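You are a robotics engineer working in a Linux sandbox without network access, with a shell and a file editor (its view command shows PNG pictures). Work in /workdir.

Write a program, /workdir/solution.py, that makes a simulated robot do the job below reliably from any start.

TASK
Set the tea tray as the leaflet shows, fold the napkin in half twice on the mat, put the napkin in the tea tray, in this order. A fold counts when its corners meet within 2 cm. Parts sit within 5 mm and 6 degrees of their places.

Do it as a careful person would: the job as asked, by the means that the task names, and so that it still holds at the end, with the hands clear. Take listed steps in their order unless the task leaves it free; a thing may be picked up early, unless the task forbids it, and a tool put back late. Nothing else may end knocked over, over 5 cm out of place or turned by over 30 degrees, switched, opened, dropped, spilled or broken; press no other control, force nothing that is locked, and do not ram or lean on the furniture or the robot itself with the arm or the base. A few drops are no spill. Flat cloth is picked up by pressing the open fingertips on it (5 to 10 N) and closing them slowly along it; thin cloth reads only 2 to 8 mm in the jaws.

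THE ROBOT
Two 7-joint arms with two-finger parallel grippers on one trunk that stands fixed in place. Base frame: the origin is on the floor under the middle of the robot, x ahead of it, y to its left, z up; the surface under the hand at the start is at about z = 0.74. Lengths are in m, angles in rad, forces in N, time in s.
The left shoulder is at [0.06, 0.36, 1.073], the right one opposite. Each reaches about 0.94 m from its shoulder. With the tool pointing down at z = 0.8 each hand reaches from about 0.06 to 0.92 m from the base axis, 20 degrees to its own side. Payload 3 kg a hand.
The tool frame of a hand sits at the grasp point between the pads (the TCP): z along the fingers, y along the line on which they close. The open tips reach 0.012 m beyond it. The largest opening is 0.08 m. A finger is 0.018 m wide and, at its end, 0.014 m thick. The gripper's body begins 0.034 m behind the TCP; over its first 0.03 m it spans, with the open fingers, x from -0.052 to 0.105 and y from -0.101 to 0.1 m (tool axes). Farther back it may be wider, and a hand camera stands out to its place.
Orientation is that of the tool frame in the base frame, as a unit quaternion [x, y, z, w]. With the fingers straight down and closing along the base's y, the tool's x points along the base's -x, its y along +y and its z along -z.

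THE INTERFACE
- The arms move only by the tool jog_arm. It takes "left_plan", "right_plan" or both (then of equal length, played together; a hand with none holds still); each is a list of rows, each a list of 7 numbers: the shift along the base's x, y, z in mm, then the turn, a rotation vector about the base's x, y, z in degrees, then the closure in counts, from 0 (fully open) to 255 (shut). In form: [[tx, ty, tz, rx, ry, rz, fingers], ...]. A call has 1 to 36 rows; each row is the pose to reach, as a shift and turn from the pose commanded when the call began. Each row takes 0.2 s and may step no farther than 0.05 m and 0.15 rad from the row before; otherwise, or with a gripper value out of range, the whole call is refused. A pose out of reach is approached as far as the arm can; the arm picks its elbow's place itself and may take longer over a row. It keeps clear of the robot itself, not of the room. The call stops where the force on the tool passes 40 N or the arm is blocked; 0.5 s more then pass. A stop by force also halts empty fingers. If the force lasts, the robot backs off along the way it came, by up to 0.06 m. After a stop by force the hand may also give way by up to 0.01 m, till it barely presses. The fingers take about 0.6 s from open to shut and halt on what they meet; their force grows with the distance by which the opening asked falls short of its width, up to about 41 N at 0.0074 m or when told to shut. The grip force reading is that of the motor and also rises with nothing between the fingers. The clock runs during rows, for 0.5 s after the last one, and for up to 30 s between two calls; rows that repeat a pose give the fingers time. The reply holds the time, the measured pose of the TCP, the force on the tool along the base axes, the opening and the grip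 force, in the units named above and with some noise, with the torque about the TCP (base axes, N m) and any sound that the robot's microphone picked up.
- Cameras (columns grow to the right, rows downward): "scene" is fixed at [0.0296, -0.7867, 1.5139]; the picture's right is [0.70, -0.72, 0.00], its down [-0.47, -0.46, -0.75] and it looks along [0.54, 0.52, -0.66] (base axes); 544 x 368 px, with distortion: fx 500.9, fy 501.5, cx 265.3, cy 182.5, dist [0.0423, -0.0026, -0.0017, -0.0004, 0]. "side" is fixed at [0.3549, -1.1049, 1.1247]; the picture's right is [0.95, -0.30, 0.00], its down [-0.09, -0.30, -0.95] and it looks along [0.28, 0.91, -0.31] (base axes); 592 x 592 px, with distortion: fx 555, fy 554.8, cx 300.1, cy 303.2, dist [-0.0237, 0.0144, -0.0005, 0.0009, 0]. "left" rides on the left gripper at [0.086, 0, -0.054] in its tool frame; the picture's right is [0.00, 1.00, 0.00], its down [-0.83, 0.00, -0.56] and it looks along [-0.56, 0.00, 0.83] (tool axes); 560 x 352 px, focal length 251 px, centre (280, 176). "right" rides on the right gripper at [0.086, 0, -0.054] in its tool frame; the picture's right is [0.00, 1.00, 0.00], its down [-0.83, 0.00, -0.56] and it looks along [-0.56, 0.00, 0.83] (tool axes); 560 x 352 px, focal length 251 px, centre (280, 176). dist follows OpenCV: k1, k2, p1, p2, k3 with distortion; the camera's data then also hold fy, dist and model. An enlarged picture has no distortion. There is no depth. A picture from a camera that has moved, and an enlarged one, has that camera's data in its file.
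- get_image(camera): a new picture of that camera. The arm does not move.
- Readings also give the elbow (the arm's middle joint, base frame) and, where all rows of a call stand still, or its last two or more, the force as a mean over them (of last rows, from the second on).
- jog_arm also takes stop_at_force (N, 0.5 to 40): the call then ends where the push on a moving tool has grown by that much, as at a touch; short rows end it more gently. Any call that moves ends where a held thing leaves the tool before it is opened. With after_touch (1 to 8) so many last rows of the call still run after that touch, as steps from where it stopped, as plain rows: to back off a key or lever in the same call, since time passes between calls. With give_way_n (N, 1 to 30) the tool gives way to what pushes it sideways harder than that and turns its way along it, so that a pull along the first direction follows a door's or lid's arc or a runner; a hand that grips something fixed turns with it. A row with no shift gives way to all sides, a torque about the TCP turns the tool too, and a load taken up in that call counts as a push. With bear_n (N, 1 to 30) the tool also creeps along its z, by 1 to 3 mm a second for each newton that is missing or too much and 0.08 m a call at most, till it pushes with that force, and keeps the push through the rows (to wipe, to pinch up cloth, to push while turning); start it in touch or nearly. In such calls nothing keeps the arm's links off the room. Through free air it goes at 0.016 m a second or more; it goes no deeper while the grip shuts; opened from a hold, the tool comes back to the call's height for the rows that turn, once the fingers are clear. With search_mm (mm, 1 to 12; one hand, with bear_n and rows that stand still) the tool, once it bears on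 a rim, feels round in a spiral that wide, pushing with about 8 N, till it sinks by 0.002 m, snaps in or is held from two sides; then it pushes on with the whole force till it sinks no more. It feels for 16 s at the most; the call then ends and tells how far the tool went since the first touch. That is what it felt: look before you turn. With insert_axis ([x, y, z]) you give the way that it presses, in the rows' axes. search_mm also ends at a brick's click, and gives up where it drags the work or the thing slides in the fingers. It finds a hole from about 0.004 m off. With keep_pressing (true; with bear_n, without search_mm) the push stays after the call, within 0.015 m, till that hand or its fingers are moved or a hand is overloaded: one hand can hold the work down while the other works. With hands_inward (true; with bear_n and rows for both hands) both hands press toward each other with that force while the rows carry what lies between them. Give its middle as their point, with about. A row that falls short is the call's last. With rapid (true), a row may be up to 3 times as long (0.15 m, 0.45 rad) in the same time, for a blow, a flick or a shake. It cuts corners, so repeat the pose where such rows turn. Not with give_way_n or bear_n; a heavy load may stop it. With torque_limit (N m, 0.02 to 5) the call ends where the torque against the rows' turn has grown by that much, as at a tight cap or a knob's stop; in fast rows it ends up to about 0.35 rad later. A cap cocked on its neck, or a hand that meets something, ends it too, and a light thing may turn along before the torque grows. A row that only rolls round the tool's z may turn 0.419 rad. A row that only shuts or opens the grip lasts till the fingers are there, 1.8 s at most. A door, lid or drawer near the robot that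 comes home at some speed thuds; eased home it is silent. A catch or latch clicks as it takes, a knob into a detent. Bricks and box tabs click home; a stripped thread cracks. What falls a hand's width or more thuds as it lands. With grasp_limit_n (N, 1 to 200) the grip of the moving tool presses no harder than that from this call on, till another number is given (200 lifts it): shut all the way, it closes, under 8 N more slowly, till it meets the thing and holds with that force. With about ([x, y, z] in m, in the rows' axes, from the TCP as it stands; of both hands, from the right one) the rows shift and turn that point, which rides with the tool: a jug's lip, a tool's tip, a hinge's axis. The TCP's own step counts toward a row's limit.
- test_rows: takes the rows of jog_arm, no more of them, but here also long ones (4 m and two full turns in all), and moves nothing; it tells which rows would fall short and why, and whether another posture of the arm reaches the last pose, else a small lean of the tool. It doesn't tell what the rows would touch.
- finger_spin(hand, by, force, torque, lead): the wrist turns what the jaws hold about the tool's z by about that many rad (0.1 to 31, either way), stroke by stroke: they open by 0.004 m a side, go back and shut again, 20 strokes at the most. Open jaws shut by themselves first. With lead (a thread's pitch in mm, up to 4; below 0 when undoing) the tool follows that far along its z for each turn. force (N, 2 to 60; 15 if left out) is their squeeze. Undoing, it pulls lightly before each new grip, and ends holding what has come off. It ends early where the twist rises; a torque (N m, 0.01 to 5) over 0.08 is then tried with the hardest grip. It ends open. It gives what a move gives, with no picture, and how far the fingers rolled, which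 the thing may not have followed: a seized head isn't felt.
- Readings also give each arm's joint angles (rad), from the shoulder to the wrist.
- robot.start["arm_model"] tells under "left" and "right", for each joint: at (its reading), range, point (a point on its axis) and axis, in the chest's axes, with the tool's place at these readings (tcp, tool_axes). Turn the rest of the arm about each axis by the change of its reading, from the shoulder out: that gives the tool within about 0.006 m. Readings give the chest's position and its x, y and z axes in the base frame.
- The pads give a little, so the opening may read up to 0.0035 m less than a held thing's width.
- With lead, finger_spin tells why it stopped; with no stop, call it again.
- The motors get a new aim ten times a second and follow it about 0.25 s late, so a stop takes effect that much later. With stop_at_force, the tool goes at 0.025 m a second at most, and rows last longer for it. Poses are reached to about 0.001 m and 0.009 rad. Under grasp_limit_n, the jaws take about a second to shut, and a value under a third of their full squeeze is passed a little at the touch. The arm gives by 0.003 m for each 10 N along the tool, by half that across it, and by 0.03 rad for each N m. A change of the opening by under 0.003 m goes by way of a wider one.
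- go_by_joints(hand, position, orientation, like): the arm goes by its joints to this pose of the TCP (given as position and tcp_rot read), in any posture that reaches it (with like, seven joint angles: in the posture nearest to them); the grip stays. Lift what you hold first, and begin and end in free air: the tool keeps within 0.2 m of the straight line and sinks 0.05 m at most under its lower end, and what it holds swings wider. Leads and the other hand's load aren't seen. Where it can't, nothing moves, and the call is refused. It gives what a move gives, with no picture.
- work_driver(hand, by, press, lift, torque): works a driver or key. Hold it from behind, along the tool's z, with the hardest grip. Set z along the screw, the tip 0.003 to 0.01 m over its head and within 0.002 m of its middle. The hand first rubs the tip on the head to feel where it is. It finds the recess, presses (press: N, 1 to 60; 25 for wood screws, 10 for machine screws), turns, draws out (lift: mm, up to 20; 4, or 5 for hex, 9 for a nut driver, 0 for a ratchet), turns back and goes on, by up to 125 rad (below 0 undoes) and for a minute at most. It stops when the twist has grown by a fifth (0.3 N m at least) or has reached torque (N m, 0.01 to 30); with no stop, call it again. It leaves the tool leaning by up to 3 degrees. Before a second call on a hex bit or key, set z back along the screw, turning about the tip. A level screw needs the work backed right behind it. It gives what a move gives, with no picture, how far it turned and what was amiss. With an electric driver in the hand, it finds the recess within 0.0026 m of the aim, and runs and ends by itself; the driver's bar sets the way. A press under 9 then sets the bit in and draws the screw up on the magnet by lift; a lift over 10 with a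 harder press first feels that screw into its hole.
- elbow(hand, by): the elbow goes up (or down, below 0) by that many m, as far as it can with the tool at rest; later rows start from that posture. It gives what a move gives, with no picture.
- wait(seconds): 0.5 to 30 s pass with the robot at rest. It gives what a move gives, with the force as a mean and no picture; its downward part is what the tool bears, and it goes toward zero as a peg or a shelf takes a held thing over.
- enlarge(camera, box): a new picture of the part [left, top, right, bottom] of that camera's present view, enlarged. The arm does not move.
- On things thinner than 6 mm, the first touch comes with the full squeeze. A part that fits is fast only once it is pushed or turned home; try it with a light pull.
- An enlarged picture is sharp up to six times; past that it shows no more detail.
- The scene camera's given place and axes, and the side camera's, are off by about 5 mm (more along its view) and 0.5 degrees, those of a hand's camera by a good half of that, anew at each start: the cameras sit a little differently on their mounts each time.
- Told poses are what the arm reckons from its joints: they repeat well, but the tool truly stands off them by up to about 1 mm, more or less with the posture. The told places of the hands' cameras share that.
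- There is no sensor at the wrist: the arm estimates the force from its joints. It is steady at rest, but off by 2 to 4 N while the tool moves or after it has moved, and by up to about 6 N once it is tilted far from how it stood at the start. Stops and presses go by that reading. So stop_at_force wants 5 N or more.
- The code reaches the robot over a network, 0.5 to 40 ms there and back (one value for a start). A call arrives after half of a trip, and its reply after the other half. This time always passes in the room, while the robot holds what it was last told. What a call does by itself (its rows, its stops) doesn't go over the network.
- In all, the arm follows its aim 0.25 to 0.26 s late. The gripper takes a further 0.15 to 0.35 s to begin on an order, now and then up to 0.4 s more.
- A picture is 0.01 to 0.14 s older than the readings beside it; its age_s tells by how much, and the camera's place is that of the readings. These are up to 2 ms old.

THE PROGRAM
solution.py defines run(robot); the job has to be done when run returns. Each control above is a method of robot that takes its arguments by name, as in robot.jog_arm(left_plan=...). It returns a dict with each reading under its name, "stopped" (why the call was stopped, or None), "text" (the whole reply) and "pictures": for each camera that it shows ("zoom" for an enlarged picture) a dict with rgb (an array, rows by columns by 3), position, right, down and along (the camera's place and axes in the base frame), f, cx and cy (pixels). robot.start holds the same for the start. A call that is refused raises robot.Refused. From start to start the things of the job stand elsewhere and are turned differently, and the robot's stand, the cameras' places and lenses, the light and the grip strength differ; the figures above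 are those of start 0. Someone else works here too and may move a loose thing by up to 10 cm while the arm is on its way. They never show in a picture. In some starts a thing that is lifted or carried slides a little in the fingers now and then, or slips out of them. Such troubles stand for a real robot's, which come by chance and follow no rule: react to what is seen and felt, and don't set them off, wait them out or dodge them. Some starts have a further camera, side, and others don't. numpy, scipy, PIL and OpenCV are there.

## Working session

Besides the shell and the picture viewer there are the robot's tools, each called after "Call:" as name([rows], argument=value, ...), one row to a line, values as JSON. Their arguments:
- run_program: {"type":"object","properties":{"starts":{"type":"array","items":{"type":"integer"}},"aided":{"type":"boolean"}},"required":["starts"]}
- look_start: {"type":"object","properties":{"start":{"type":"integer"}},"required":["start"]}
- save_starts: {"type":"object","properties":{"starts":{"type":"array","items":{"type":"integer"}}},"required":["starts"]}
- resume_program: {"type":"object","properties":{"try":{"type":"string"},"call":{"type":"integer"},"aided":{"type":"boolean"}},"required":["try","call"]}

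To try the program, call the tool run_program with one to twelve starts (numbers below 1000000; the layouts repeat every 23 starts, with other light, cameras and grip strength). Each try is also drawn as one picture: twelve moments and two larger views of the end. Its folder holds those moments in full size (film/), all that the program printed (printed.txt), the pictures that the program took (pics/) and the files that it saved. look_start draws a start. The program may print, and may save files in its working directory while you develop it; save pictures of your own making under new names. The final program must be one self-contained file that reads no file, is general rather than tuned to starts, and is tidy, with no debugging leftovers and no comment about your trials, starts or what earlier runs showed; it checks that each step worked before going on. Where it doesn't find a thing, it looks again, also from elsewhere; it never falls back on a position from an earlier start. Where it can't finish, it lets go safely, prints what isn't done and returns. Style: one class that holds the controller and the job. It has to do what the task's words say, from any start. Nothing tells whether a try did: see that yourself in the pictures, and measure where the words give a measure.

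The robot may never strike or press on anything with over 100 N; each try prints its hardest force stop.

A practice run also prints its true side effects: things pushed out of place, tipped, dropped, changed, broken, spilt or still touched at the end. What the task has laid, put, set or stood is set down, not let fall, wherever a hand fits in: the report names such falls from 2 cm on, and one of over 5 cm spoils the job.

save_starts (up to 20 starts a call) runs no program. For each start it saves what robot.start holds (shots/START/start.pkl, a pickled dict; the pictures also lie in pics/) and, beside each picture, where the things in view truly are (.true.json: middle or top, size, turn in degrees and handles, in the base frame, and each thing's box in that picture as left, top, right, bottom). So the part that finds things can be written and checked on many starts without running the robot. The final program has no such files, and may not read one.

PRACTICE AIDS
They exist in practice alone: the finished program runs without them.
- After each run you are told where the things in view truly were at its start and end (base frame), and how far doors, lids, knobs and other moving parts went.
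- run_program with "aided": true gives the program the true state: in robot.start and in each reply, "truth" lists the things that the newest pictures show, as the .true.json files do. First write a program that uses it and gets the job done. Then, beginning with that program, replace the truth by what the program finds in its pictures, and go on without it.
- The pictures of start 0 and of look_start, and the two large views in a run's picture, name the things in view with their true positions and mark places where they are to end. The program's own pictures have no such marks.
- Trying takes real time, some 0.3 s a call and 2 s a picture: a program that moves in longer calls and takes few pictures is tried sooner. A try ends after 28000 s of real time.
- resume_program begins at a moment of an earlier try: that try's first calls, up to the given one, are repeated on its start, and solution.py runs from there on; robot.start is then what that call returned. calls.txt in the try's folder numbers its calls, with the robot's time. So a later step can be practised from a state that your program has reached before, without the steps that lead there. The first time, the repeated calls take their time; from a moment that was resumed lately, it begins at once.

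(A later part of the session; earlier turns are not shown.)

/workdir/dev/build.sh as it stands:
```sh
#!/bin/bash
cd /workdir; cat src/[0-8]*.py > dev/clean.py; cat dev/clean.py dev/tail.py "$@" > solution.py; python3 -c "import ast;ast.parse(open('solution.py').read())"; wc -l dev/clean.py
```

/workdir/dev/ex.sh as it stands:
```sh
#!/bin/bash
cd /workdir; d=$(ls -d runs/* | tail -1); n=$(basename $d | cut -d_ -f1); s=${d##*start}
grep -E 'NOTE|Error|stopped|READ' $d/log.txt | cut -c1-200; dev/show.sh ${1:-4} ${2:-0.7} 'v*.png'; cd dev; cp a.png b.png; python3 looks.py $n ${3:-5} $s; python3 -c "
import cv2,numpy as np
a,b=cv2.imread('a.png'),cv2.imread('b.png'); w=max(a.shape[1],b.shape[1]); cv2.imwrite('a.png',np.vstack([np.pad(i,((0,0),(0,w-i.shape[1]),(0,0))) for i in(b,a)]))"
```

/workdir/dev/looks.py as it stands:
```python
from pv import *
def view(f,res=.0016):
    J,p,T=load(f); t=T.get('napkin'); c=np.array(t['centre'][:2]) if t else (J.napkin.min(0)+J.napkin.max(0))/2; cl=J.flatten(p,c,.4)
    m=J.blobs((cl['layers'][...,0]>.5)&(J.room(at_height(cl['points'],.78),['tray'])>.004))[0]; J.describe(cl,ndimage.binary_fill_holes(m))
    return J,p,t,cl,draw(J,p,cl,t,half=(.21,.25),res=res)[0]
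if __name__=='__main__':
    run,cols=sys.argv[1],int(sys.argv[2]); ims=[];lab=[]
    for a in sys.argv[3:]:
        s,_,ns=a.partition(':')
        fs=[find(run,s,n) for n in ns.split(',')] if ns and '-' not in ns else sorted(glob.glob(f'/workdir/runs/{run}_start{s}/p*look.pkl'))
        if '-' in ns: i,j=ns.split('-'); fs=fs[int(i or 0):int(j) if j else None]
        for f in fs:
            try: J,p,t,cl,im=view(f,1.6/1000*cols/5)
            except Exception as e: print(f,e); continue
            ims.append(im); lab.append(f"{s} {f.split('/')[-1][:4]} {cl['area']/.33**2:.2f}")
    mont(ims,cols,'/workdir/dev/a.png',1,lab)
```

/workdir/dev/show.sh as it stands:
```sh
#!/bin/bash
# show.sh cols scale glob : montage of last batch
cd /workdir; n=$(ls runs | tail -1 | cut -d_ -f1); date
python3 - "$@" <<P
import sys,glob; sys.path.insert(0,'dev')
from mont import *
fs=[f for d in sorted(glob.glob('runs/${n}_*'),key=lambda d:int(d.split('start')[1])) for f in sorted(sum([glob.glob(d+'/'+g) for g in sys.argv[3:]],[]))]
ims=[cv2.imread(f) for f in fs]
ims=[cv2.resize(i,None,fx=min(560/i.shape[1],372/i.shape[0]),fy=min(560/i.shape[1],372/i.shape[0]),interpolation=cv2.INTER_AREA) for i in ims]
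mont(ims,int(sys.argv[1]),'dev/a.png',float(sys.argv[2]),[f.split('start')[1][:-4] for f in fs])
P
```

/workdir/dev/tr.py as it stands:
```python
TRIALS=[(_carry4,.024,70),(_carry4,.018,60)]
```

```bash
cd /workdir; cat src/3_see.py src/5_tins.py
```

```text
    # ---------------------------------------------------------------- pictures

    def picture(self, hand, around=None):
        """A picture of that hand's camera, enlarged to the points `around` if there are any."""
        tool = Rotation.from_quat(self.now[hand + "_tcp_rot"]).as_matrix()
        box = None
        if around is not None:
            nominal = dict(hand=hand, tool=tool, position=self.now[hand + "_position"] + tool @ CAMERA_PLACE,
                           axes=tool @ CAMERA_AXES, f=251.0, centre=vec(280, 176))
            pixels = self.pixels(nominal, np.reshape(around, (-1, 3)))
            box = np.r_[np.maximum(pixels.min(0), 0), np.minimum(pixels.max(0), [560, 352])].astype(int)
        if box is None or min(box[2:] - box[:2]) < 30:
            raw = self.call("get_image", camera=hand)["pictures"][hand]
        else:
            raw = self.call("enlarge", camera=hand, box=box.tolist())["pictures"]["zoom"]
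        return self.develop(hand, raw)

    def develop(self, hand, raw):
        rgb = np.asarray(raw["rgb"], np.float32)
        logs = np.log(cv2.GaussianBlur(rgb, (0, 0), 0.9) + 4)
        colour = np.dstack([logs[..., 0] - logs[..., 1], logs[..., 2] - logs[..., 1], logs[..., 1]])
        if hand not in self.wood:
            woody = colour[(abs(colour[..., 0] - 0.18) < 0.16) & (abs(colour[..., 1] + 0.47) < 0.25)]
            self.wood[hand] = np.median(woody[woody[:, 2] > np.percentile(woody[:, 2], 40)], 0)
        picture = dict(hand=hand, tool=Rotation.from_quat(self.now[hand + "_tcp_rot"]).as_matrix(),
                       position=vec(*raw["position"]), axes=np.array([raw["right"], raw["down"], raw["along"]]).T,
                       f=raw["f"], centre=vec(raw["cx"], raw["cy"]), rgb=rgb, colour=colour - self.wood[hand])
        balls = []
        for side in HANDS:
            place = shifted(self.measured(side), opening=1000 * self.width(side))
            centres, radii, _ = self.arm(side, place)
            count = FINGERS if side == hand else None
            balls.append(np.c_[centres, np.minimum(1.5 * radii, radii + 0.015)][:count])
            if self.load[side]:
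                radius, height, _ = PARTS[self.load[side]]
                balls.append([[*(place[:3] - UP * drop), 1.45 * radius] for drop in (0, height - 0.025)])
        picture["clear"] = ~self.hidden(picture, np.concatenate(balls))
        return picture

    def hidden(self, picture, balls):
        """The pixels that the balls (x, y, z, radius) cover."""
        height, width = picture["rgb"].shape[:2]
        origin, rays = self.rays(picture, np.stack(np.meshgrid(np.arange(2, width, 4), np.arange(2, height, 4)), -1))
        offsets = balls[:, :3] - origin
        depths = normed(rays) @ offsets.T
        covered = (depths > 0) & (length(offsets) ** 2 - depths ** 2 < balls[:, 3] ** 2)
        return cv2.resize(covered.any(-1).astype(np.uint8), (width, height), interpolation=cv2.INTER_NEAREST) > 0

    def camera(self, picture):
        """The camera's place and axes, corrected for how it sits on its mount."""
        mount, tool = self.mount[picture["hand"]], picture["tool"]
        return picture["position"] + tool @ mount[:3], Rotation.from_rotvec(tool @ mount[3:]).as_matrix() @ picture["axes"]

    def pixels(self, picture, points):
        origin, frame = self.camera(picture)
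        local = (points - origin) @ frame
        return local[..., :2] / np.maximum(local[..., 2:], 1e-3) * picture["f"] + picture["centre"]

    def rays(self, picture, pixels):
        origin, frame = self.camera(picture)
        return origin, at_height((pixels - picture["centre"]) / picture["f"], 1.0) @ frame.T

    def on_plane(self, picture, pixels, z):
        origin, rays = self.rays(picture, pixels)
        return origin[:2] + rays[..., :2] * ((z - origin[2]) / np.minimum(rays[..., 2], -1e-3))[..., None]

    def sample(self, picture, layer, points):
        """The layer's values where the points (rows by columns) show; NaN where they are out of sight."""
        pixels = (self.pixels(picture, points) - 0.5).astype(np.float32)
        values = cv2.remap(layer.astype(np.float32), pixels, None, cv2.INTER_LINEAR, borderMode=cv2.BORDER_REPLICATE)
        values[cv2.remap(picture["clear"].astype(np.uint8), pixels, None, cv2.INTER_NEAREST) == 0] = np.nan
        return values

    @staticmethod
    def plane(centre, half, step, z, angle=0.0):
        """A level grid of points; its first index runs along `angle`."""
        offsets = np.stack(np.meshgrid(*[np.arange(-h, h + step / 2, step) for h in half], indexing="ij"), -1)
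        return at_height(centre[:2] + offsets @ axes(angle), z)

    @staticmethod
    def blobs(mask, least=1):
        """The connected parts of a mask, the largest first."""
        count, labels, stats, _ = cv2.connectedComponentsWithStats(mask.astype(np.uint8))
        order = 1 + np.argsort(-stats[1:count, cv2.CC_STAT_AREA])
        return [labels == label for label in order if stats[label, cv2.CC_STAT_AREA] >= least]

    @staticmethod
    def morph(mask, operation, radius):
        disc = cv2.getStructuringElement(cv2.MORPH_ELLIPSE, (2 * int(radius) + 1,) * 2)
        return cv2.morphologyEx(mask.astype(np.uint8), operation, disc) > 0

    @staticmethod
    def outline(place, half, count=40):
        """Points along the sides of a rectangle at place (x, y, yaw), and their outward normals."""
        frame, along = axes(place[2]), np.linspace(-0.93, 0.93, count)[:, None]
        sides = [(sign * frame[i], half[i], half[1 - i] * frame[1 - i]) for i in (0, 1) for sign in (1, -1)]
        return (np.concatenate([place[:2] + distance * normal + along * side for normal, distance, side in sides]),
                np.repeat([side[0] for side in sides], count, 0))

    def viewpoint(self, hand, target, cover, height, other):
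        """A pose from which the hand's camera looks down on the target from about that height and sees the `cover`."""
        yaw, lean, aside = grid(np.arange(-210, 211, 15), (-30, -22, -12, 0), np.linspace(-0.4, 0.4, 9))
        skew = np.degrees(np.arctan(aside)) - 23 - lean
        poses = pose((0, 0), 0, yaw, lean[:, None] * unit(yaw))
        eye, tool = at_height(target[:2] - (aside * height)[:, None] * unit(yaw), TABLE_Z + height), self.turn(poses)
        poses[:, :3] = eye - tool.apply(CAMERA_PLACE)
        local = (cover - eye[:, None]) @ (tool.as_matrix() @ CAMERA_AXES)
        right, down = abs(local[..., 0]) / local[..., 2], local[..., 1] / local[..., 2]
        unseen = np.maximum.reduce([right - 1.08, abs(down) - 0.68, np.minimum(-down - 0.33, right - 0.3), 0 * down])
        cost = (4 * np.maximum(0.025 - self.slack({hand: poses, OTHER[hand]: other}), 0) + 0.012 * (aside / 0.2) ** 2
                + 0.0001 * (skew ** 2 + abs(yaw - self.aim[hand][3])) + 0.03 * length(poses[:, :3] - self.aim[hand][:3])
                + unseen.max(1))
        return cost.min(), poses[np.argmin(cost)]

    def view(self, hands, target, cover, height, enlarged=True):
        """Looks down on the target and the points round it with the hand that suits best; the other steps aside."""
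        options, cover = [], at_height(cover, MAT_Z)
        for hand in hands:
            other = OTHER[hand]
            aside = {other: self.rest(other)} if length(self.aim[other][:2] - target[:2]) < 0.42 else {}
            if aside and length(aside[other][:2] - target[:2]) < 0.42:
                aside[other][2] += 0.08
            cost, goal = self.viewpoint(hand, target, cover, height, aside.get(other, self.aim[other]))
            options.append((cost, hand, {hand: shifted(goal, opening=0 if self.load[hand] else 80), **aside}))
        _, hand, goals = min(options, key=lambda option: option[0])
        self.travel(goals)
        return self.picture(hand, cover if enlarged else None)
    # ---------------------------------------------------------------- setting the tray

    def set_tray(self):
        for _ in range(3):
            for name in PARTS:
                self.seat(name)
            if self.tray_is_set():
                return
        raise RuntimeError("the parts do not stay in their pockets")

    def seated(self, name):
        return name in self.parts and length(self.parts[name][:2] - self.pocket(name)) < 0.0055

    def tray_is_set(self):
        """Looks at the tray, from more sides if need be; a part that doesn't show in its pocket counts as lost."""
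        unseen = set(PARTS)
        for shift in ((0.05, 0), (0.1, 0.09), (0.1, -0.09)):
            picture = self.look_at_tray(shift)
            unseen = {name for name in unseen if not self.find_part(picture, name, self.pocket(name), 0.006)}
            if not unseen:
                return True
        self.parts = {name: foot for name, foot in self.parts.items() if name not in unseen}
        return False

    def seat(self, name):
        """Brings one part into its pocket, by way of a free spot if the hand at the tray can't reach it."""
        for attempt in range(12):
            if name not in self.parts:
                self.search(attempt)
            elif self.seated(name):
                return
            else:
                hand, target = self.tray_hand, at_height(self.pocket(name), TRAY_FLOOR_Z)
                room, hold, grip = self.plan_carry(hand, name, target)
                far = length(self.parts[name][:2] - SHOULDER[hand][:2]) > 0.74
                if room < 0.003 or (far and abs(hold[1]) > 15) or self.parts[name][1] * SIDE[hand] < -0.26:
                    target = self.relay_spot(name)
                    options = [(*self.plan_carry(side, name, target), side) for side in HANDS
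                               if self.parts[name][1] * SIDE[side] > -0.26]
                    room, hold, grip, hand = max(options, key=lambda option: option[0])
                if room < -0.008:
                    del self.parts[name]
                elif self.pick(hand, name, grip):
                    self.put(hand, name, hold, target)
        raise RuntimeError(f"the {name} is not in its pocket")

    def search(self, attempt=0):
        """Looks over the whole table again for the tray and the loose parts, from another side at each attempt."""
        pictures, yaw = [], (0, -35, 35)[attempt % 3]
        for ahead, lean in ((0.46, -14), (0.6, 0)):
            self.travel({hand: pose((ahead, 0.29 * SIDE[hand]), 1.17, yaw * SIDE[hand], (lean, 0)) for hand in HANDS})
            pictures += [self.picture(hand) for hand in HANDS]
        self.find_loose_things(pictures)

    def look_at_tray(self, shift=(0.0, 0.0)):
        """Finds the tray anew, looking at a point that is shifted from its middle; returns the picture."""
        for attempt in range(3):
            target = self.tray[:2] + shift @ axes(self.tray[2])
            picture = self.view([self.tray_hand], target, self.outline(self.tray, TRAY_HALF, 4)[0], 0.44, enlarged=False)
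            score, place = self.fit_tray(picture, self.tray, 0.006, 2)
            if score > 0.5:
                self.place_tray(place)
            if score > 0.5 or self.find_tray([picture]):
                return picture
            self.search(attempt)
        raise RuntimeError("the tray was not found")

    def grips(self, hand, name, foot, depths, tilts, spare):
        """Grips on the part standing at `foot`, by depth, tilt and yaw, and the room that each leaves."""
        radius, height, _ = PARTS[name]
        depth, tilt, yaw = np.meshgrid(depths, tilts, np.arange(-210, 211, 7.5), indexing="ij")
        poses = pose(foot, foot[2] + height - depth, yaw, tilt[..., None] * unit(yaw), min(80, 2000 * radius + spare))
        room = np.minimum(self.slack({hand: poses}, [name]), self.slack({hand: shifted(poses, z=0.06)}, [name]))
        palm = 0.031 - depth * np.cos(np.radians(tilt)) - radius * abs(np.sin(np.radians(tilt)))
        return poses, np.where(palm > 0.002, np.minimum(room, 0.02), -1)

    def plan_carry(self, hand, name, target):
        """The hold (depth, tilt) that suits both where the part stands and the target, its room, and the grip."""
        depths, tilts = vec(0.012, 0.016, 0.02), np.arange(-40, 41, 5.0)
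        poses, here = self.grips(hand, name, self.parts[name], depths, tilts, 20)
        _, there = self.grips(hand, name, target, depths, tilts, 12)
        yaws = poses[0, 0, :, 3]
        room = np.minimum(here[..., None], there[..., None, :])
        worth = (room + 0.15 * (here[..., None] + there[..., None, :]) + 0.5 * depths[:, None, None, None]
                 - 0.0002 * abs(tilts + 2)[:, None, None]
                 - 1.5e-5 * (abs(yaws[:, None] - yaws) + abs(yaws[:, None] - self.aim[hand][3])))
        best = np.unravel_index(np.argmax(worth), worth.shape)
        return room[best], (depths[best[0]], tilts[best[1]]), poses[best[:3]]

    def relay_spot(self, name):
        """A free and level spot that both hands reach."""
        radius, height, _ = PARTS[name]
        spots = self.plane(self.table.mean(0), (self.table[1] - self.table[0]) / 2 - 0.06, 0.02, TABLE_Z).reshape(-1, 3)
        spots = spots[abs(spots[:, 1]) < 0.23]
        mat_edge = (abs((spots[:, :2] - self.mat[:2]) @ axes(self.mat[2]).T) - self.mat_half).max(1)
        free = self.room(spots + UP * 0.02, [name]) - radius - 0.025
        if len(self.napkin):
            free = np.minimum(free, length(spots[:, None, :2] - self.napkin).min(1) - radius - 0.025)
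        keep = (abs(mat_edge) > radius + 0.006) & (free > -0.015) & (length(spots - self.parts[name]) > 0.04)
        spots, free = spots[keep], free[keep]
        if not len(spots):
            raise RuntimeError("there is no free spot on the table")
        yaws = np.arange(-180, 181, 30)
        poses = pose(spots[:, None], TABLE_Z + height - 0.016, yaws)
        reach = [self.slack({hand: poses}, [name]).max(1) for hand in HANDS]
        far = np.max([length(spots[:, :2] - SHOULDER[hand][:2]) for hand in HANDS], 0)
        worth = np.minimum(free, 0.025) + np.minimum(np.min(reach, 0), 0.02) - 0.03 * abs(far - 0.62)
        spot = spots[np.argmax(worth)]
        return at_height(spot, self.ground(spot[:2]))

    def sight(self, hand, grip, above, z, angle):
        """A pose above the grip from which the camera sees the place under it, at height z, at that angle to the tool."""
        high, tilt = shifted(grip, z=above), grip[4:6] @ unit(grip[3])
        eye = self.turn(high).apply(CAMERA_PLACE)
        ahead = -eye[:2] @ unit(grip[3]) - (high[2] + eye[2] - z) * np.tan(np.radians(angle + tilt))
        shares = np.linspace(0, 1, 9)
        options = shifted(high, shares[:, None] * ahead * unit(grip[3]))
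        return self.within_reach(hand, options[np.argmax(np.minimum(self.slack({hand: options}), 0.008) + 0.01 * shares)])

    def pick(self, hand, name, grip):
        """Looks at the part from above it, takes it and lifts it; tells whether the hand has it."""
        (radius, height, _), expected = PARTS[name], self.parts[name]
        goals = {hand: self.sight(hand, grip, 0.1, expected[2] + height, 16)}
        if length(self.aim[OTHER[hand]][:2] - grip[:2]) < 0.3:
            goals[OTHER[hand]] = self.rest(OTHER[hand])
        if not self.travel(goals, low=0.86):
            return False
        found = self.find_part(self.picture(hand), name, expected)
        if not found:
            del self.parts[name]
            return False
        self.parts[name], moved = found[1], found[1] - expected
        if length(moved) > 0.008:
            return False
        grip = shifted(grip, moved, moved[2])
        if self.move({hand: [shifted(grip, z=0.075), shifted(grip, z=0.04)]}, 0.12) or self.move({hand: [grip]}, 0.05):
            self.rise([hand])
            return False
        self.set_fingers({hand: 0}, grasp_limit_n=22)
        if abs(self.width(hand) - 2 * radius) > 0.007:
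            self.set_fingers({hand: 80})
            self.rise([hand])
            return False
        self.load[hand] = name
        self.move({hand: [shifted(self.aim[hand], z=0.025)]}, 0.05)
        return self.still_holds(hand)

    def still_holds(self, hand):
        """Tells whether the hand still has its part; if not, the part counts as lost."""
        name = self.load[hand]
        if abs(self.width(hand) - 2 * PARTS[name][0]) < 0.007:
            return True
        self.load[hand] = None
        self.parts.pop(name, None)
        self.rise([hand], 0.05)
        self.set_fingers({hand: 80})
        return False

    def hold_over(self, hand, name, hold, target):
        """The pose in which the held part stands on the target."""
        poses, room = self.grips(hand, name, target, *hold, 12)
        return shifted(poses.reshape(-1, 7)[np.argmax(room - 1.5e-5 * abs(poses[..., 3] - self.aim[hand][3]))], opening=0)

    def carry(self, hand, goal, hold):
        """Takes the held part to the goal over the other parts; tells whether the hand still has it."""
        goals = {hand: goal}
        if length(self.aim[OTHER[hand]][:2] - goal[:2]) < 0.35:
            goals[OTHER[hand]] = self.rest(OTHER[hand])
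        if not self.travel(goals, 0.18, 0.83 + PARTS[self.load[hand]][1] - hold[0]):
            raise RuntimeError(f"there is no clear way for the {self.load[hand]}")
        return self.still_holds(hand)

    def put(self, hand, name, hold, target):
        """Sets the held part down at the target, which is its pocket or a free spot."""
        if target[2] == TRAY_FLOOR_Z:
            if self.insert(hand, name, hold):
                return self.release(hand, name, at_height(self.pocket(name), TRAY_FLOOR_Z))
            target = self.relay_spot(name) if self.load[hand] else None
        if self.load[hand]:
            down = self.hold_over(hand, name, hold, target)
            if self.carry(hand, shifted(down, z=0.09), hold):
                if not self.move({hand: [shifted(down, z=0.025)]}, 0.09):
                    self.touch(hand, down[2] - 0.006)
                if self.still_holds(hand):
                    self.release(hand, name, target)
        return None

    def insert(self, hand, name, hold):
        """Lowers the held part into its pocket, feeling round for it if it lands on the rim; tells whether it is in."""
        for _ in range(3):
            down = self.hold_over(hand, name, hold, at_height(self.pocket(name), TRAY_FLOOR_Z))
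            if not self.carry(hand, self.sight(hand, down, 0.13, POCKET_RIM_Z, 12), hold):
                return False
            score, place = self.fit_tray(self.picture(hand), self.tray, 0.006, 2)
            if score < 0.5:
                self.look_at_tray()
                continue
            self.place_tray(place)
            down = self.hold_over(hand, name, hold, at_height(self.pocket(name), TRAY_FLOOR_Z))
            if not self.carry(hand, shifted(down, z=0.085), hold):
                return False
            if not self.move({hand: [shifted(down, z=0.03)]}, 0.06):
                self.touch(hand, down[2] - 0.004)
                met = self.aim[hand][2]
                if 0.007 < met - down[2] < 0.028:
                    self.play({hand: np.array([self.aim[hand]] * 4)}, bear_n=7, search_mm=4, insert_axis=[0, 0, -1])
                if self.aim[hand][2] < max(down[2] + 0.007, met - 0.01):
                    return self.still_holds(hand)
            self.rise([hand])
            if not self.still_holds(hand):
                return False
        return False

    def release(self, hand, name, foot):
        """Lets go of the part, rises and sees that it stayed; one that clings to a finger is pressed off."""
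        radius, height, _ = PARTS[name]
        self.set_fingers({hand: 2000 * radius + 12})
        down = self.aim[hand]
        self.load[hand], self.parts[name] = None, foot
        for _ in range(3):
            self.rise([hand], 0.075)
            picture = self.picture(hand)
            if self.find_part(picture, name, foot, 0.008):
                return
            between = self.plane(self.aim[hand], (0.008, 0.008), 0.004, self.aim[hand][2] - 0.015) - at_height(radius * unit(down[3]), 0)
            if not np.nanmean(self.sample(dict(picture, clear=picture["clear"] | True), self.part_pixels(picture, name)[0], between)) > 0.8:
                break
            self.move({hand: [shifted(down, z=0.02)]}, 0.05)
            self.touch(hand, down[2] - 0.009, 22)
        if foot[2] != TRAY_FLOOR_Z:
            del self.parts[name]
```

```bash
cd /workdir; echo "TRIALS=[(_carry,.008,36,1.,0,7,0.,True),(_carry,.008,36,1.,0,7,0.,True)]" > dev/tr.py; dev/build.sh dev/c1.py dev/states.py dev/x9.py dev/tr.py
```

```text
1709 dev/clean.py
```

Call:
resume_program(try="062_start3", call=104, aided=true)

```text
start 3: the program ran to its end; ended at 309 s after 37 calls; force stops 0; side effects: none; picture: runs/065_start3/film.png
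truly, at the start (base frame, m): tea tray middle [0.44, -0.398, 0.751], turned 165.0 degrees; tea caddy middle [0.376, 0.415, 0.776], turned 141.0 degrees; sugar tin middle [0.282, 0.432, 0.767], turned -170.0 degrees; milk powder tin middle [0.479, 0.425, 0.765], turned -119.0 degrees; enamel cup middle [0.625, 0.362, 0.771], turned 33.0 degrees; napkin middle [0.421, 0.071, 0.76], its own corners [[0.376, 0.168, 0.772], [0.395, 0.063, 0.744], [0.468, 0.043, 0.774], [0.491, 0.142, 0.744]], 24% lying open; tea tray top [0.477, -0.408, 0.746], turned 165.0 degrees; tea tray leaflet middle [0.74, 0.064, 0.873], turned -95.0 degrees
truly, at the end (base frame, m): tea tray middle [0.44, -0.398, 0.751], turned 165.0 degrees; tea caddy middle [0.376, 0.415, 0.776], turned 141.0 degrees; sugar tin middle [0.282, 0.432, 0.767], turned -170.0 degrees; milk powder tin middle [0.479, 0.425, 0.765], turned -119.0 degrees; enamel cup middle [0.625, 0.362, 0.771], turned 33.0 degrees; napkin middle [0.496, 0.068, 0.745], its own corners [[0.422, -0.012, 0.744], [0.416, -0.012, 0.752], [0.412, -0.012, 0.753], [0.421, -0.006, 0.752]], 27% lying open; mat top [0.42, 0.095, 0.743], turned -90.0 degrees; tea tray top [0.477, -0.408, 0.746], turned 165.0 degrees; tea tray leaflet middle [0.74, 0.064, 0.873], turned -95.0 degrees
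```

```bash
cd /workdir; dev/ex.sh 3 0.8
```

```text
           READ [[-1, -2], [-1, -7], [-1, -5]] w [12, 11] [0.99 0.99] true [[], [[12, -2], [5, -2], [1, -3], [0, 9]]]
NOTE before max3 17 max2 16 [[8, -2, 1], [1, -2, 8], [-3, -4, 10], [-5, 8, 7]]
          . r[0.5772, 0.0686, 0.758] F[0.9, 1.3, -0.1] w0.0085 g0.2 stopped in row 9 (right hand): the held thing left the tool; the commanded pose is now the measured one
NOTE shut max3 13 max2 10 [[5, -1, 1], [-2, -1, 9], [-5, -2, 10], [2, 5, 9]]
NOTE hang max3 13 max2 10 [[5, -1, 1], [-2, -1, 9], [-5, -2, 10], [2, 5, 9]]
NOTE trial 0.008 36 1.0 0 7 0.0 True widths [0.0085, 0.0, 0.0, 0.0]
           READ [[-1, 0], [-3, -3], [-8, -3]] w [11, 5] [1.   0.99] true [[], [[2, 0], [-5, 0], [-8, -1], [-1, 6]]]
NOTE before max3 13 max2 10 [[5, -1, 1], [-2, -1, 9], [-5, -2, 10], [2, 5, 9]]
NOTE shut max3 13 max2 11 [[4, -2, 1], [-2, -1, 9], [-6, -1, 10], [3, 4, 9]]
NOTE hang max3 13 max2 11 [[4, -2, 1], [-2, -1, 9], [-6, -1, 10], [3, 4, 9]]
NOTE trial 0.008 36 1.0 0 7 0.0 True widths [0.0, 0.0, 0.0, 0.0]
NOTE end max3 13 max2 11 [[4, -2, 1], [-2, -1, 9], [-6, -1, 10], [3, 4, 9]]
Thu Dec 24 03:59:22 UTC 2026
```

View /workdir/dev/a.png

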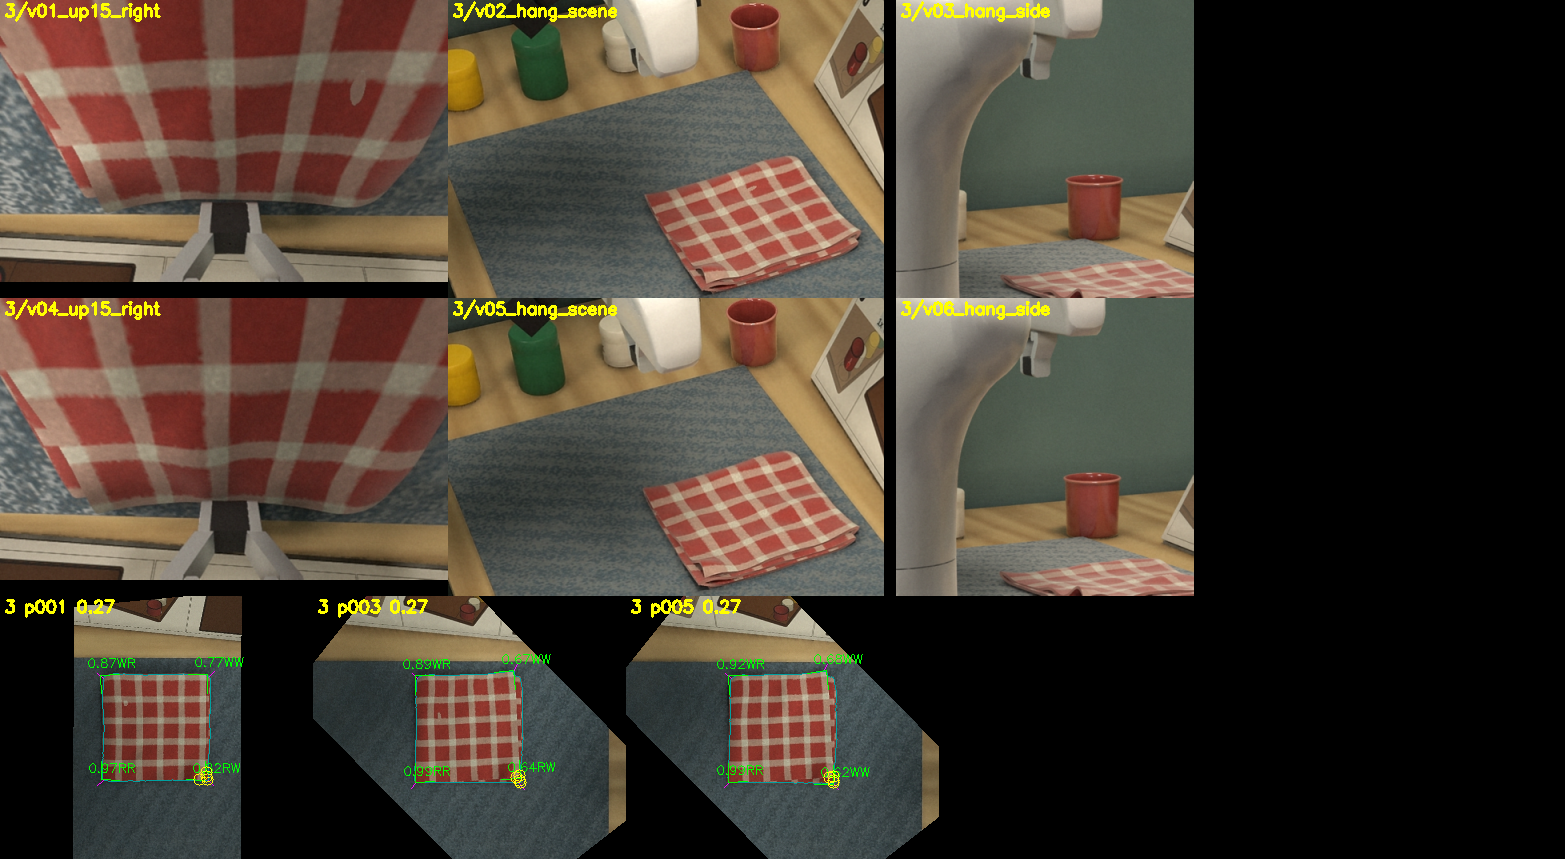

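```bash
cd /workdir; echo "TRIALS=[(_carry,.016,50,1.,0,8,0.,True)]" > dev/tr.py; dev/build.sh dev/c1.py dev/states.py dev/x9.py dev/tr.py
```

```text
1709 dev/clean.py
```

Call:
resume_program(try="062_start3", call=104, aided=true)

```text
start 3: the program ran to its end; ended at 279 s after 21 calls; force stops 0; side effects: none; picture: runs/066_start3/film.png
truly, at the start (base frame, m): tea tray middle [0.44, -0.398, 0.751], turned 165.0 degrees; tea caddy middle [0.376, 0.415, 0.776], turned 141.0 degrees; sugar tin middle [0.282, 0.432, 0.767], turned -170.0 degrees; milk powder tin middle [0.479, 0.425, 0.765], turned -119.0 degrees; enamel cup middle [0.625, 0.362, 0.771], turned 33.0 degrees; napkin middle [0.421, 0.071, 0.76], its own corners [[0.376, 0.168, 0.772], [0.395, 0.063, 0.744], [0.468, 0.043, 0.774], [0.491, 0.142, 0.744]], 24% lying open; tea tray top [0.477, -0.408, 0.746], turned 165.0 degrees; tea tray leaflet middle [0.74, 0.064, 0.873], turned -95.0 degrees
truly, at the end (base frame, m): tea tray middle [0.44, -0.398, 0.751], turned 165.0 degrees; tea caddy middle [0.376, 0.415, 0.776], turned 141.0 degrees; sugar tin middle [0.282, 0.432, 0.767], turned -170.0 degrees; milk powder tin middle [0.479, 0.425, 0.765], turned -119.0 degrees; enamel cup middle [0.625, 0.362, 0.771], turned 33.0 degrees; napkin middle [0.463, 0.071, 0.763], its own corners [[0.449, 0.06, 0.744], [0.401, 0.035, 0.745], [0.378, 0.037, 0.744], [0.417, 0.049, 0.77]], 21% lying open; mat top [0.42, 0.095, 0.743], turned -90.0 degrees; tea tray top [0.477, -0.408, 0.746], turned 165.0 degrees; tea tray leaflet middle [0.74, 0.064, 0.873], turned -95.0 degrees
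```

```bash
cd /workdir; dev/ex.sh 3 0.8; cp dev/a.png dev/e1.png; echo "TRIALS=[(_carry,.030,44,1.,0,7,0.,False)]" > dev/tr.py; dev/build.sh dev/c1.py dev/states.py dev/x9.py dev/tr.py
```

```text
           READ [[-1, -2], [-1, -7], [-1, -5]] w [12, 11] [0.99 0.99] true [[], [[12, -2], [5, -2], [1, -3], [0, 9]]]
NOTE before max3 17 max2 16 [[8, -2, 1], [1, -2, 8], [-3, -4, 10], [-5, 8, 7]]
NOTE shut max3 16 max2 16 [[5, -1, 1], [-3, -2, 9], [-8, -2, 10], [7, 5, 9]]
NOTE hang max3 127 max2 119 [[55, 6, 26], [7, -7, 4], [0, -14, 1], [-63, 16, 71]]
NOTE trial 0.016 50 1.0 0 8 0.0 True widths [0.0019, 0.0019, 0.0019, 0.0019]
NOTE end max3 75 max2 75 [[38, 15, 1], [-10, -10, 2], [-33, -8, 1], [6, 4, 27]]
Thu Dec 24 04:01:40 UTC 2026
1709 dev/clean.py
```

Call:
resume_program(try="062_start3", call=104, aided=true)

```text
start 3: the program ran to its end; ended at 277 s after 21 calls; force stops 0; side effects: none; picture: runs/067_start3/film.png
truly, at the start (base frame, m): tea tray middle [0.44, -0.398, 0.751], turned 165.0 degrees; tea caddy middle [0.376, 0.415, 0.776], turned 141.0 degrees; sugar tin middle [0.282, 0.432, 0.767], turned -170.0 degrees; milk powder tin middle [0.479, 0.425, 0.765], turned -119.0 degrees; enamel cup middle [0.625, 0.362, 0.771], turned 33.0 degrees; napkin middle [0.421, 0.071, 0.76], its own corners [[0.376, 0.168, 0.772], [0.395, 0.063, 0.744], [0.468, 0.043, 0.774], [0.491, 0.142, 0.744]], 24% lying open; tea tray top [0.477, -0.408, 0.746], turned 165.0 degrees; tea tray leaflet middle [0.74, 0.064, 0.873], turned -95.0 degrees
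truly, at the end (base frame, m): tea tray middle [0.44, -0.398, 0.751], turned 165.0 degrees; tea caddy middle [0.376, 0.415, 0.776], turned 141.0 degrees; sugar tin middle [0.282, 0.432, 0.767], turned -170.0 degrees; milk powder tin middle [0.479, 0.425, 0.765], turned -119.0 degrees; enamel cup middle [0.625, 0.362, 0.771], turned 33.0 degrees; napkin middle [0.482, 0.073, 0.747], its own corners [[0.406, -0.004, 0.745], [0.4, 0.002, 0.755], [0.396, 0.008, 0.75], [0.398, 0.007, 0.751]], 26% lying open; mat top [0.42, 0.095, 0.743], turned -90.0 degrees; tea tray top [0.477, -0.408, 0.746], turned 165.0 degrees; tea tray leaflet middle [0.74, 0.064, 0.873], turned -95.0 degrees
```

```bash
cd /workdir; dev/ex.sh 3 0.8; python3 -c "
import cv2,numpy as np
a,b=cv2.imread('dev/e1.png'),cv2.imread('dev/a.png'); w=max(a.shape[1],b.shape[1]); cv2.imwrite('dev/a.png',np.vstack([np.pad(i,((0,0),(0,w-i.shape[1]),(0,0))) for i in(a,b)]))"
```

```text
           READ [[-1, -2], [-1, -7], [-1, -5]] w [12, 11] [0.99 0.99] true [[], [[12, -2], [5, -2], [1, -3], [0, 9]]]
NOTE before max3 17 max2 16 [[8, -2, 1], [1, -2, 8], [-3, -4, 10], [-5, 8, 7]]
NOTE shut max3 18 max2 16 [[10, -3, 1], [-2, -2, 8], [-4, -3, 9], [-3, 8, 8]]
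NOTE hang max3 18 max2 18 [[1, -9, 62], [-1, -1, 55], [1, 2, 55], [-1, 8, 59]]
NOTE trial 0.03 44 1.0 0 7 0.0 False widths [0.0033, 0.0033, 0.0033, 0.0033]
NOTE end max3 16 max2 16 [[6, -7, 2], [0, -1, 12], [-4, 5, 7], [-2, 4, 8]]
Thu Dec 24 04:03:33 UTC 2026
```

View /workdir/dev/a.png

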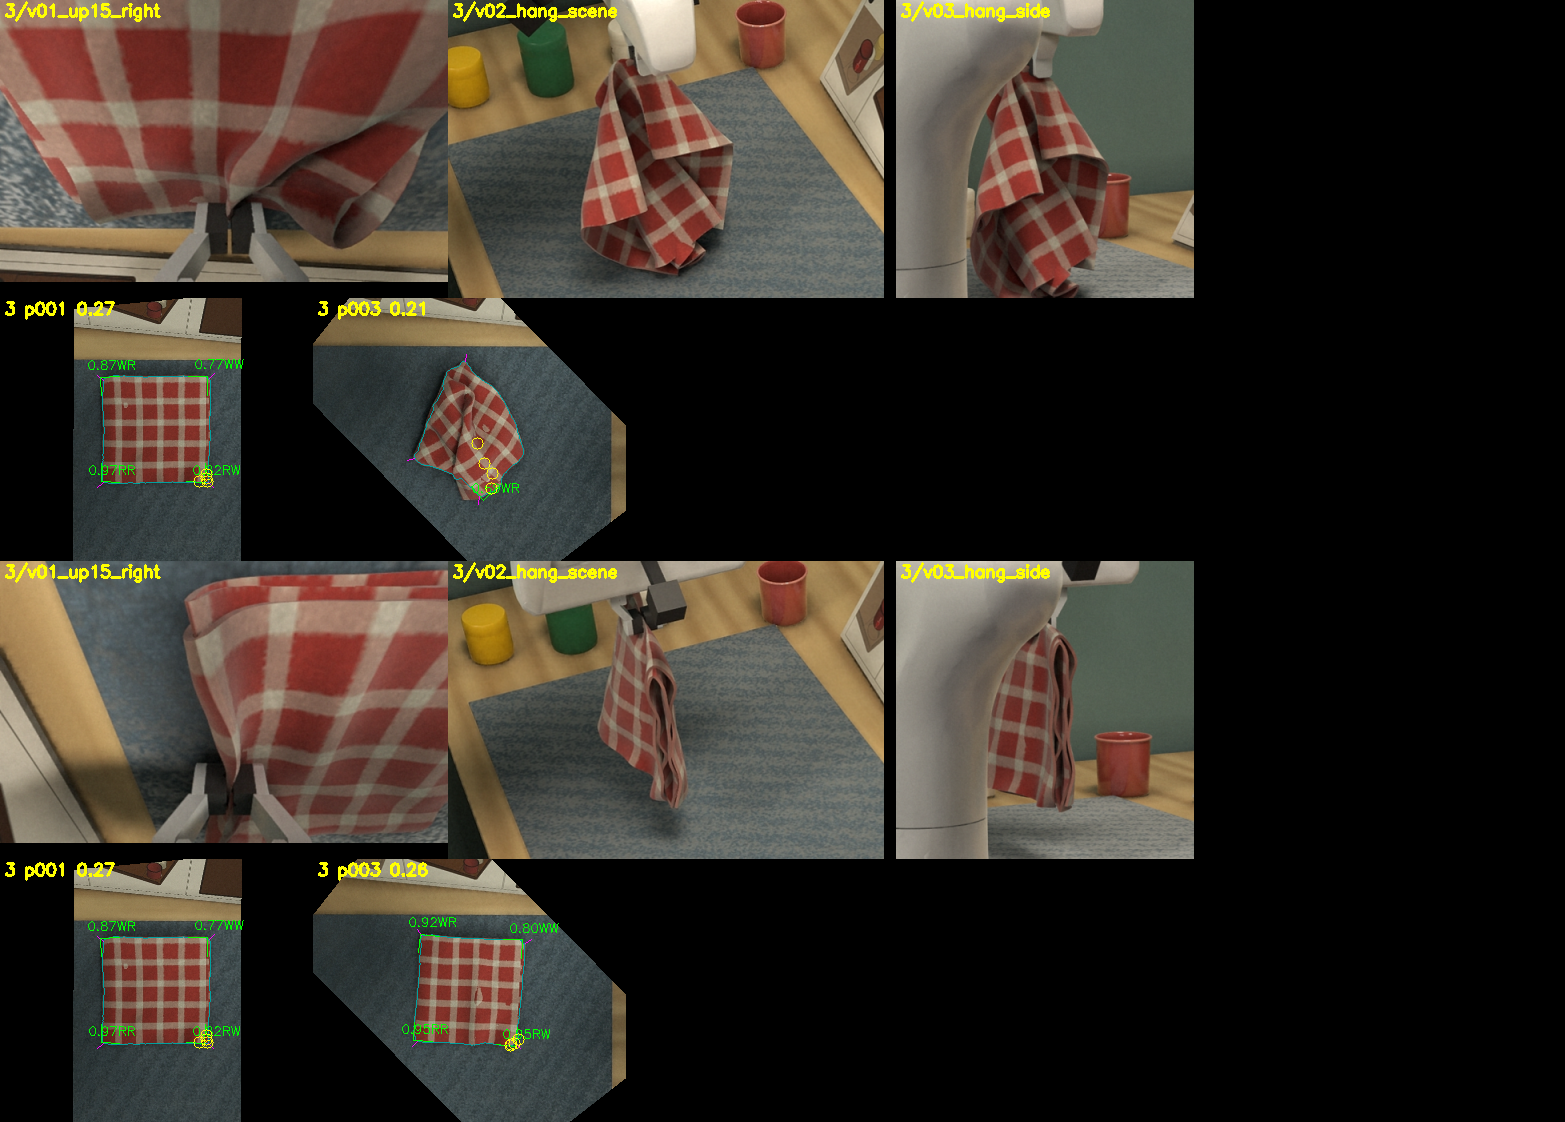

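```bash
cd /workdir; echo "TRIALS=[(_carry,d,44,1.,0,7,0.,False) for d in (.033,.027,.030,.036,.030)]" > dev/tr.py; dev/build.sh dev/c1.py dev/states.py dev/x9.py dev/tr.py
```

```text
1709 dev/clean.py
```

Call:
resume_program(try="062_start3", call=104, aided=true)

```text
start 3: the program ran to its end; ended at 392 s after 85 calls; force stops 0; side effects: none; picture: runs/068_start3/film.png
truly, at the start (base frame, m): tea tray middle [0.44, -0.398, 0.751], turned 165.0 degrees; tea caddy middle [0.376, 0.415, 0.776], turned 141.0 degrees; sugar tin middle [0.282, 0.432, 0.767], turned -170.0 degrees; milk powder tin middle [0.479, 0.425, 0.765], turned -119.0 degrees; enamel cup middle [0.625, 0.362, 0.771], turned 33.0 degrees; napkin middle [0.421, 0.071, 0.76], its own corners [[0.376, 0.168, 0.772], [0.395, 0.063, 0.744], [0.468, 0.043, 0.774], [0.491, 0.142, 0.744]], 24% lying open; tea tray top [0.477, -0.408, 0.746], turned 165.0 degrees; tea tray leaflet middle [0.74, 0.064, 0.873], turned -95.0 degrees
truly, at the end (base frame, m): tea tray middle [0.44, -0.398, 0.751], turned 165.0 degrees; tea caddy middle [0.376, 0.415, 0.776], turned 141.0 degrees; sugar tin middle [0.282, 0.432, 0.767], turned -170.0 degrees; milk powder tin middle [0.479, 0.425, 0.765], turned -119.0 degrees; enamel cup middle [0.625, 0.362, 0.771], turned 33.0 degrees; napkin middle [0.46, 0.106, 0.753], its own corners [[0.369, 0.069, 0.744], [0.357, 0.078, 0.754], [0.353, 0.096, 0.744], [0.37, 0.079, 0.746]], 23% lying open; mat top [0.42, 0.095, 0.743], turned -90.0 degrees; tea tray top [0.477, -0.408, 0.746], turned 165.0 degrees; tea tray leaflet middle [0.74, 0.064, 0.873], turned -95.0 degrees
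```

```bash
cd /workdir; dev/ex.sh 6 0.5 6
```

```text
           READ [[-1, -2], [-1, -7], [-1, -5]] w [12, 11] [0.99 0.99] true [[], [[12, -2], [5, -2], [1, -3], [0, 9]]]
NOTE before max3 17 max2 16 [[8, -2, 1], [1, -2, 8], [-3, -4, 10], [-5, 8, 7]]
NOTE shut max3 17 max2 16 [[8, -3, 2], [-1, -2, 9], [-4, -4, 10], [-3, 8, 8]]
NOTE hang max3 19 max2 19 [[7, -5, 58], [-1, -3, 56], [0, -2, 54], [-5, 10, 57]]
NOTE trial 0.033 44 1.0 0 7 0.0 False widths [0.0033, 0.003, 0.003, 0.003]
           READ [[-1, -1], [-1, -1], [-3, 0]] w [7, 4] [0.99 0.99] true [[], [[11, 0], [7, 4], [-1, 4], [1, 5]]]
NOTE before max3 15 max2 13 [[7, -3, 2], [2, 1, 12], [-6, 0, 10], [-4, 2, 11]]
NOTE shut max3 14 max2 13 [[7, -3, 2], [0, 0, 10], [-5, 0, 9], [-1, 3, 11]]
NOTE hang max3 26 max2 25 [[10, -6, 64], [1, -1, 61], [-1, -2, 58], [-10, 9, 59]]
NOTE trial 0.027 44 1.0 0 7 0.0 False widths [0.0033, 0.0033, 0.0033, 0.0033]
           READ [[-2, -2], [-1, -2], [2, -1]] w [9, 8] [0.99 0.93] true [[], [[18, -2], [12, 10], [20, 1], [9, 7]]]
NOTE before max3 18 max2 14 [[3, -6, 2], [-3, 6, 14], [5, -3, 17], [-6, 3, 4]]
NOTE shut max3 20 max2 15 [[4, -7, 2], [-2, 7, 15], [4, -3, 18], [-6, 3, 9]]
NOTE hang max3 24 max2 23 [[7, -8, 66], [3, 2, 58], [2, 0, 59], [-11, 7, 61]]
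NOTE trial 0.03 44 1.0 0 7 0.0 False widths [0.0033, 0.0033, 0.0033, 0.0033]
           READ [[-1, -1], [-1, -2], [-1, -1]] w [7, 10] [0.99 0.98] true [[], [[19, -5], [11, 5], [13, 2], [3, 7]]]
NOTE before max3 22 max2 20 [[7, -7, 1], [0, 3, 13], [2, 0, 16], [-9, 4, 11]]
NOTE shut max3 21 max2 19 [[8, -7, 1], [-1, 1, 12], [0, 0, 16], [-6, 5, 11]]
NOTE hang max3 37 max2 37 [[13, -12, 71], [3, -4, 65], [-5, 0, 60], [-12, 16, 76]]
NOTE trial 0.036 44 1.0 0 7 0.0 False widths [0.0126, 0.0041, 0.0026, 0.0033]
           READ [[-5, -1], [-14, -5], [-10, -4]] w [-25, -43] [0.98 0.97] true [[], [[29, -10], [12, -6], [-6, 0], [7, 7]]]
NOTE before max3 36 max2 36 [[18, -8, 2], [2, -4, 11], [-16, 2, 1], [-4, 9, 8]]
NOTE shut max3 38 max2 38 [[19, -7, 1], [2, -5, 11], [-17, 3, 1], [-4, 9, 9]]
NOTE hang max3 43 max2 41 [[19, -11, 72], [-2, -10, 64], [-7, 4, 54], [-10, 17, 84]]
NOTE trial 0.03 44 1.0 0 7 0.0 False widths [0.007, 0.003, 0.0026, 0.003]
NOTE end max3 31 max2 31 [[11, -8, 1], [-4, -4, 11], [-15, 11, 1], [8, 2, 3]]
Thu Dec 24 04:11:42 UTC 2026
```

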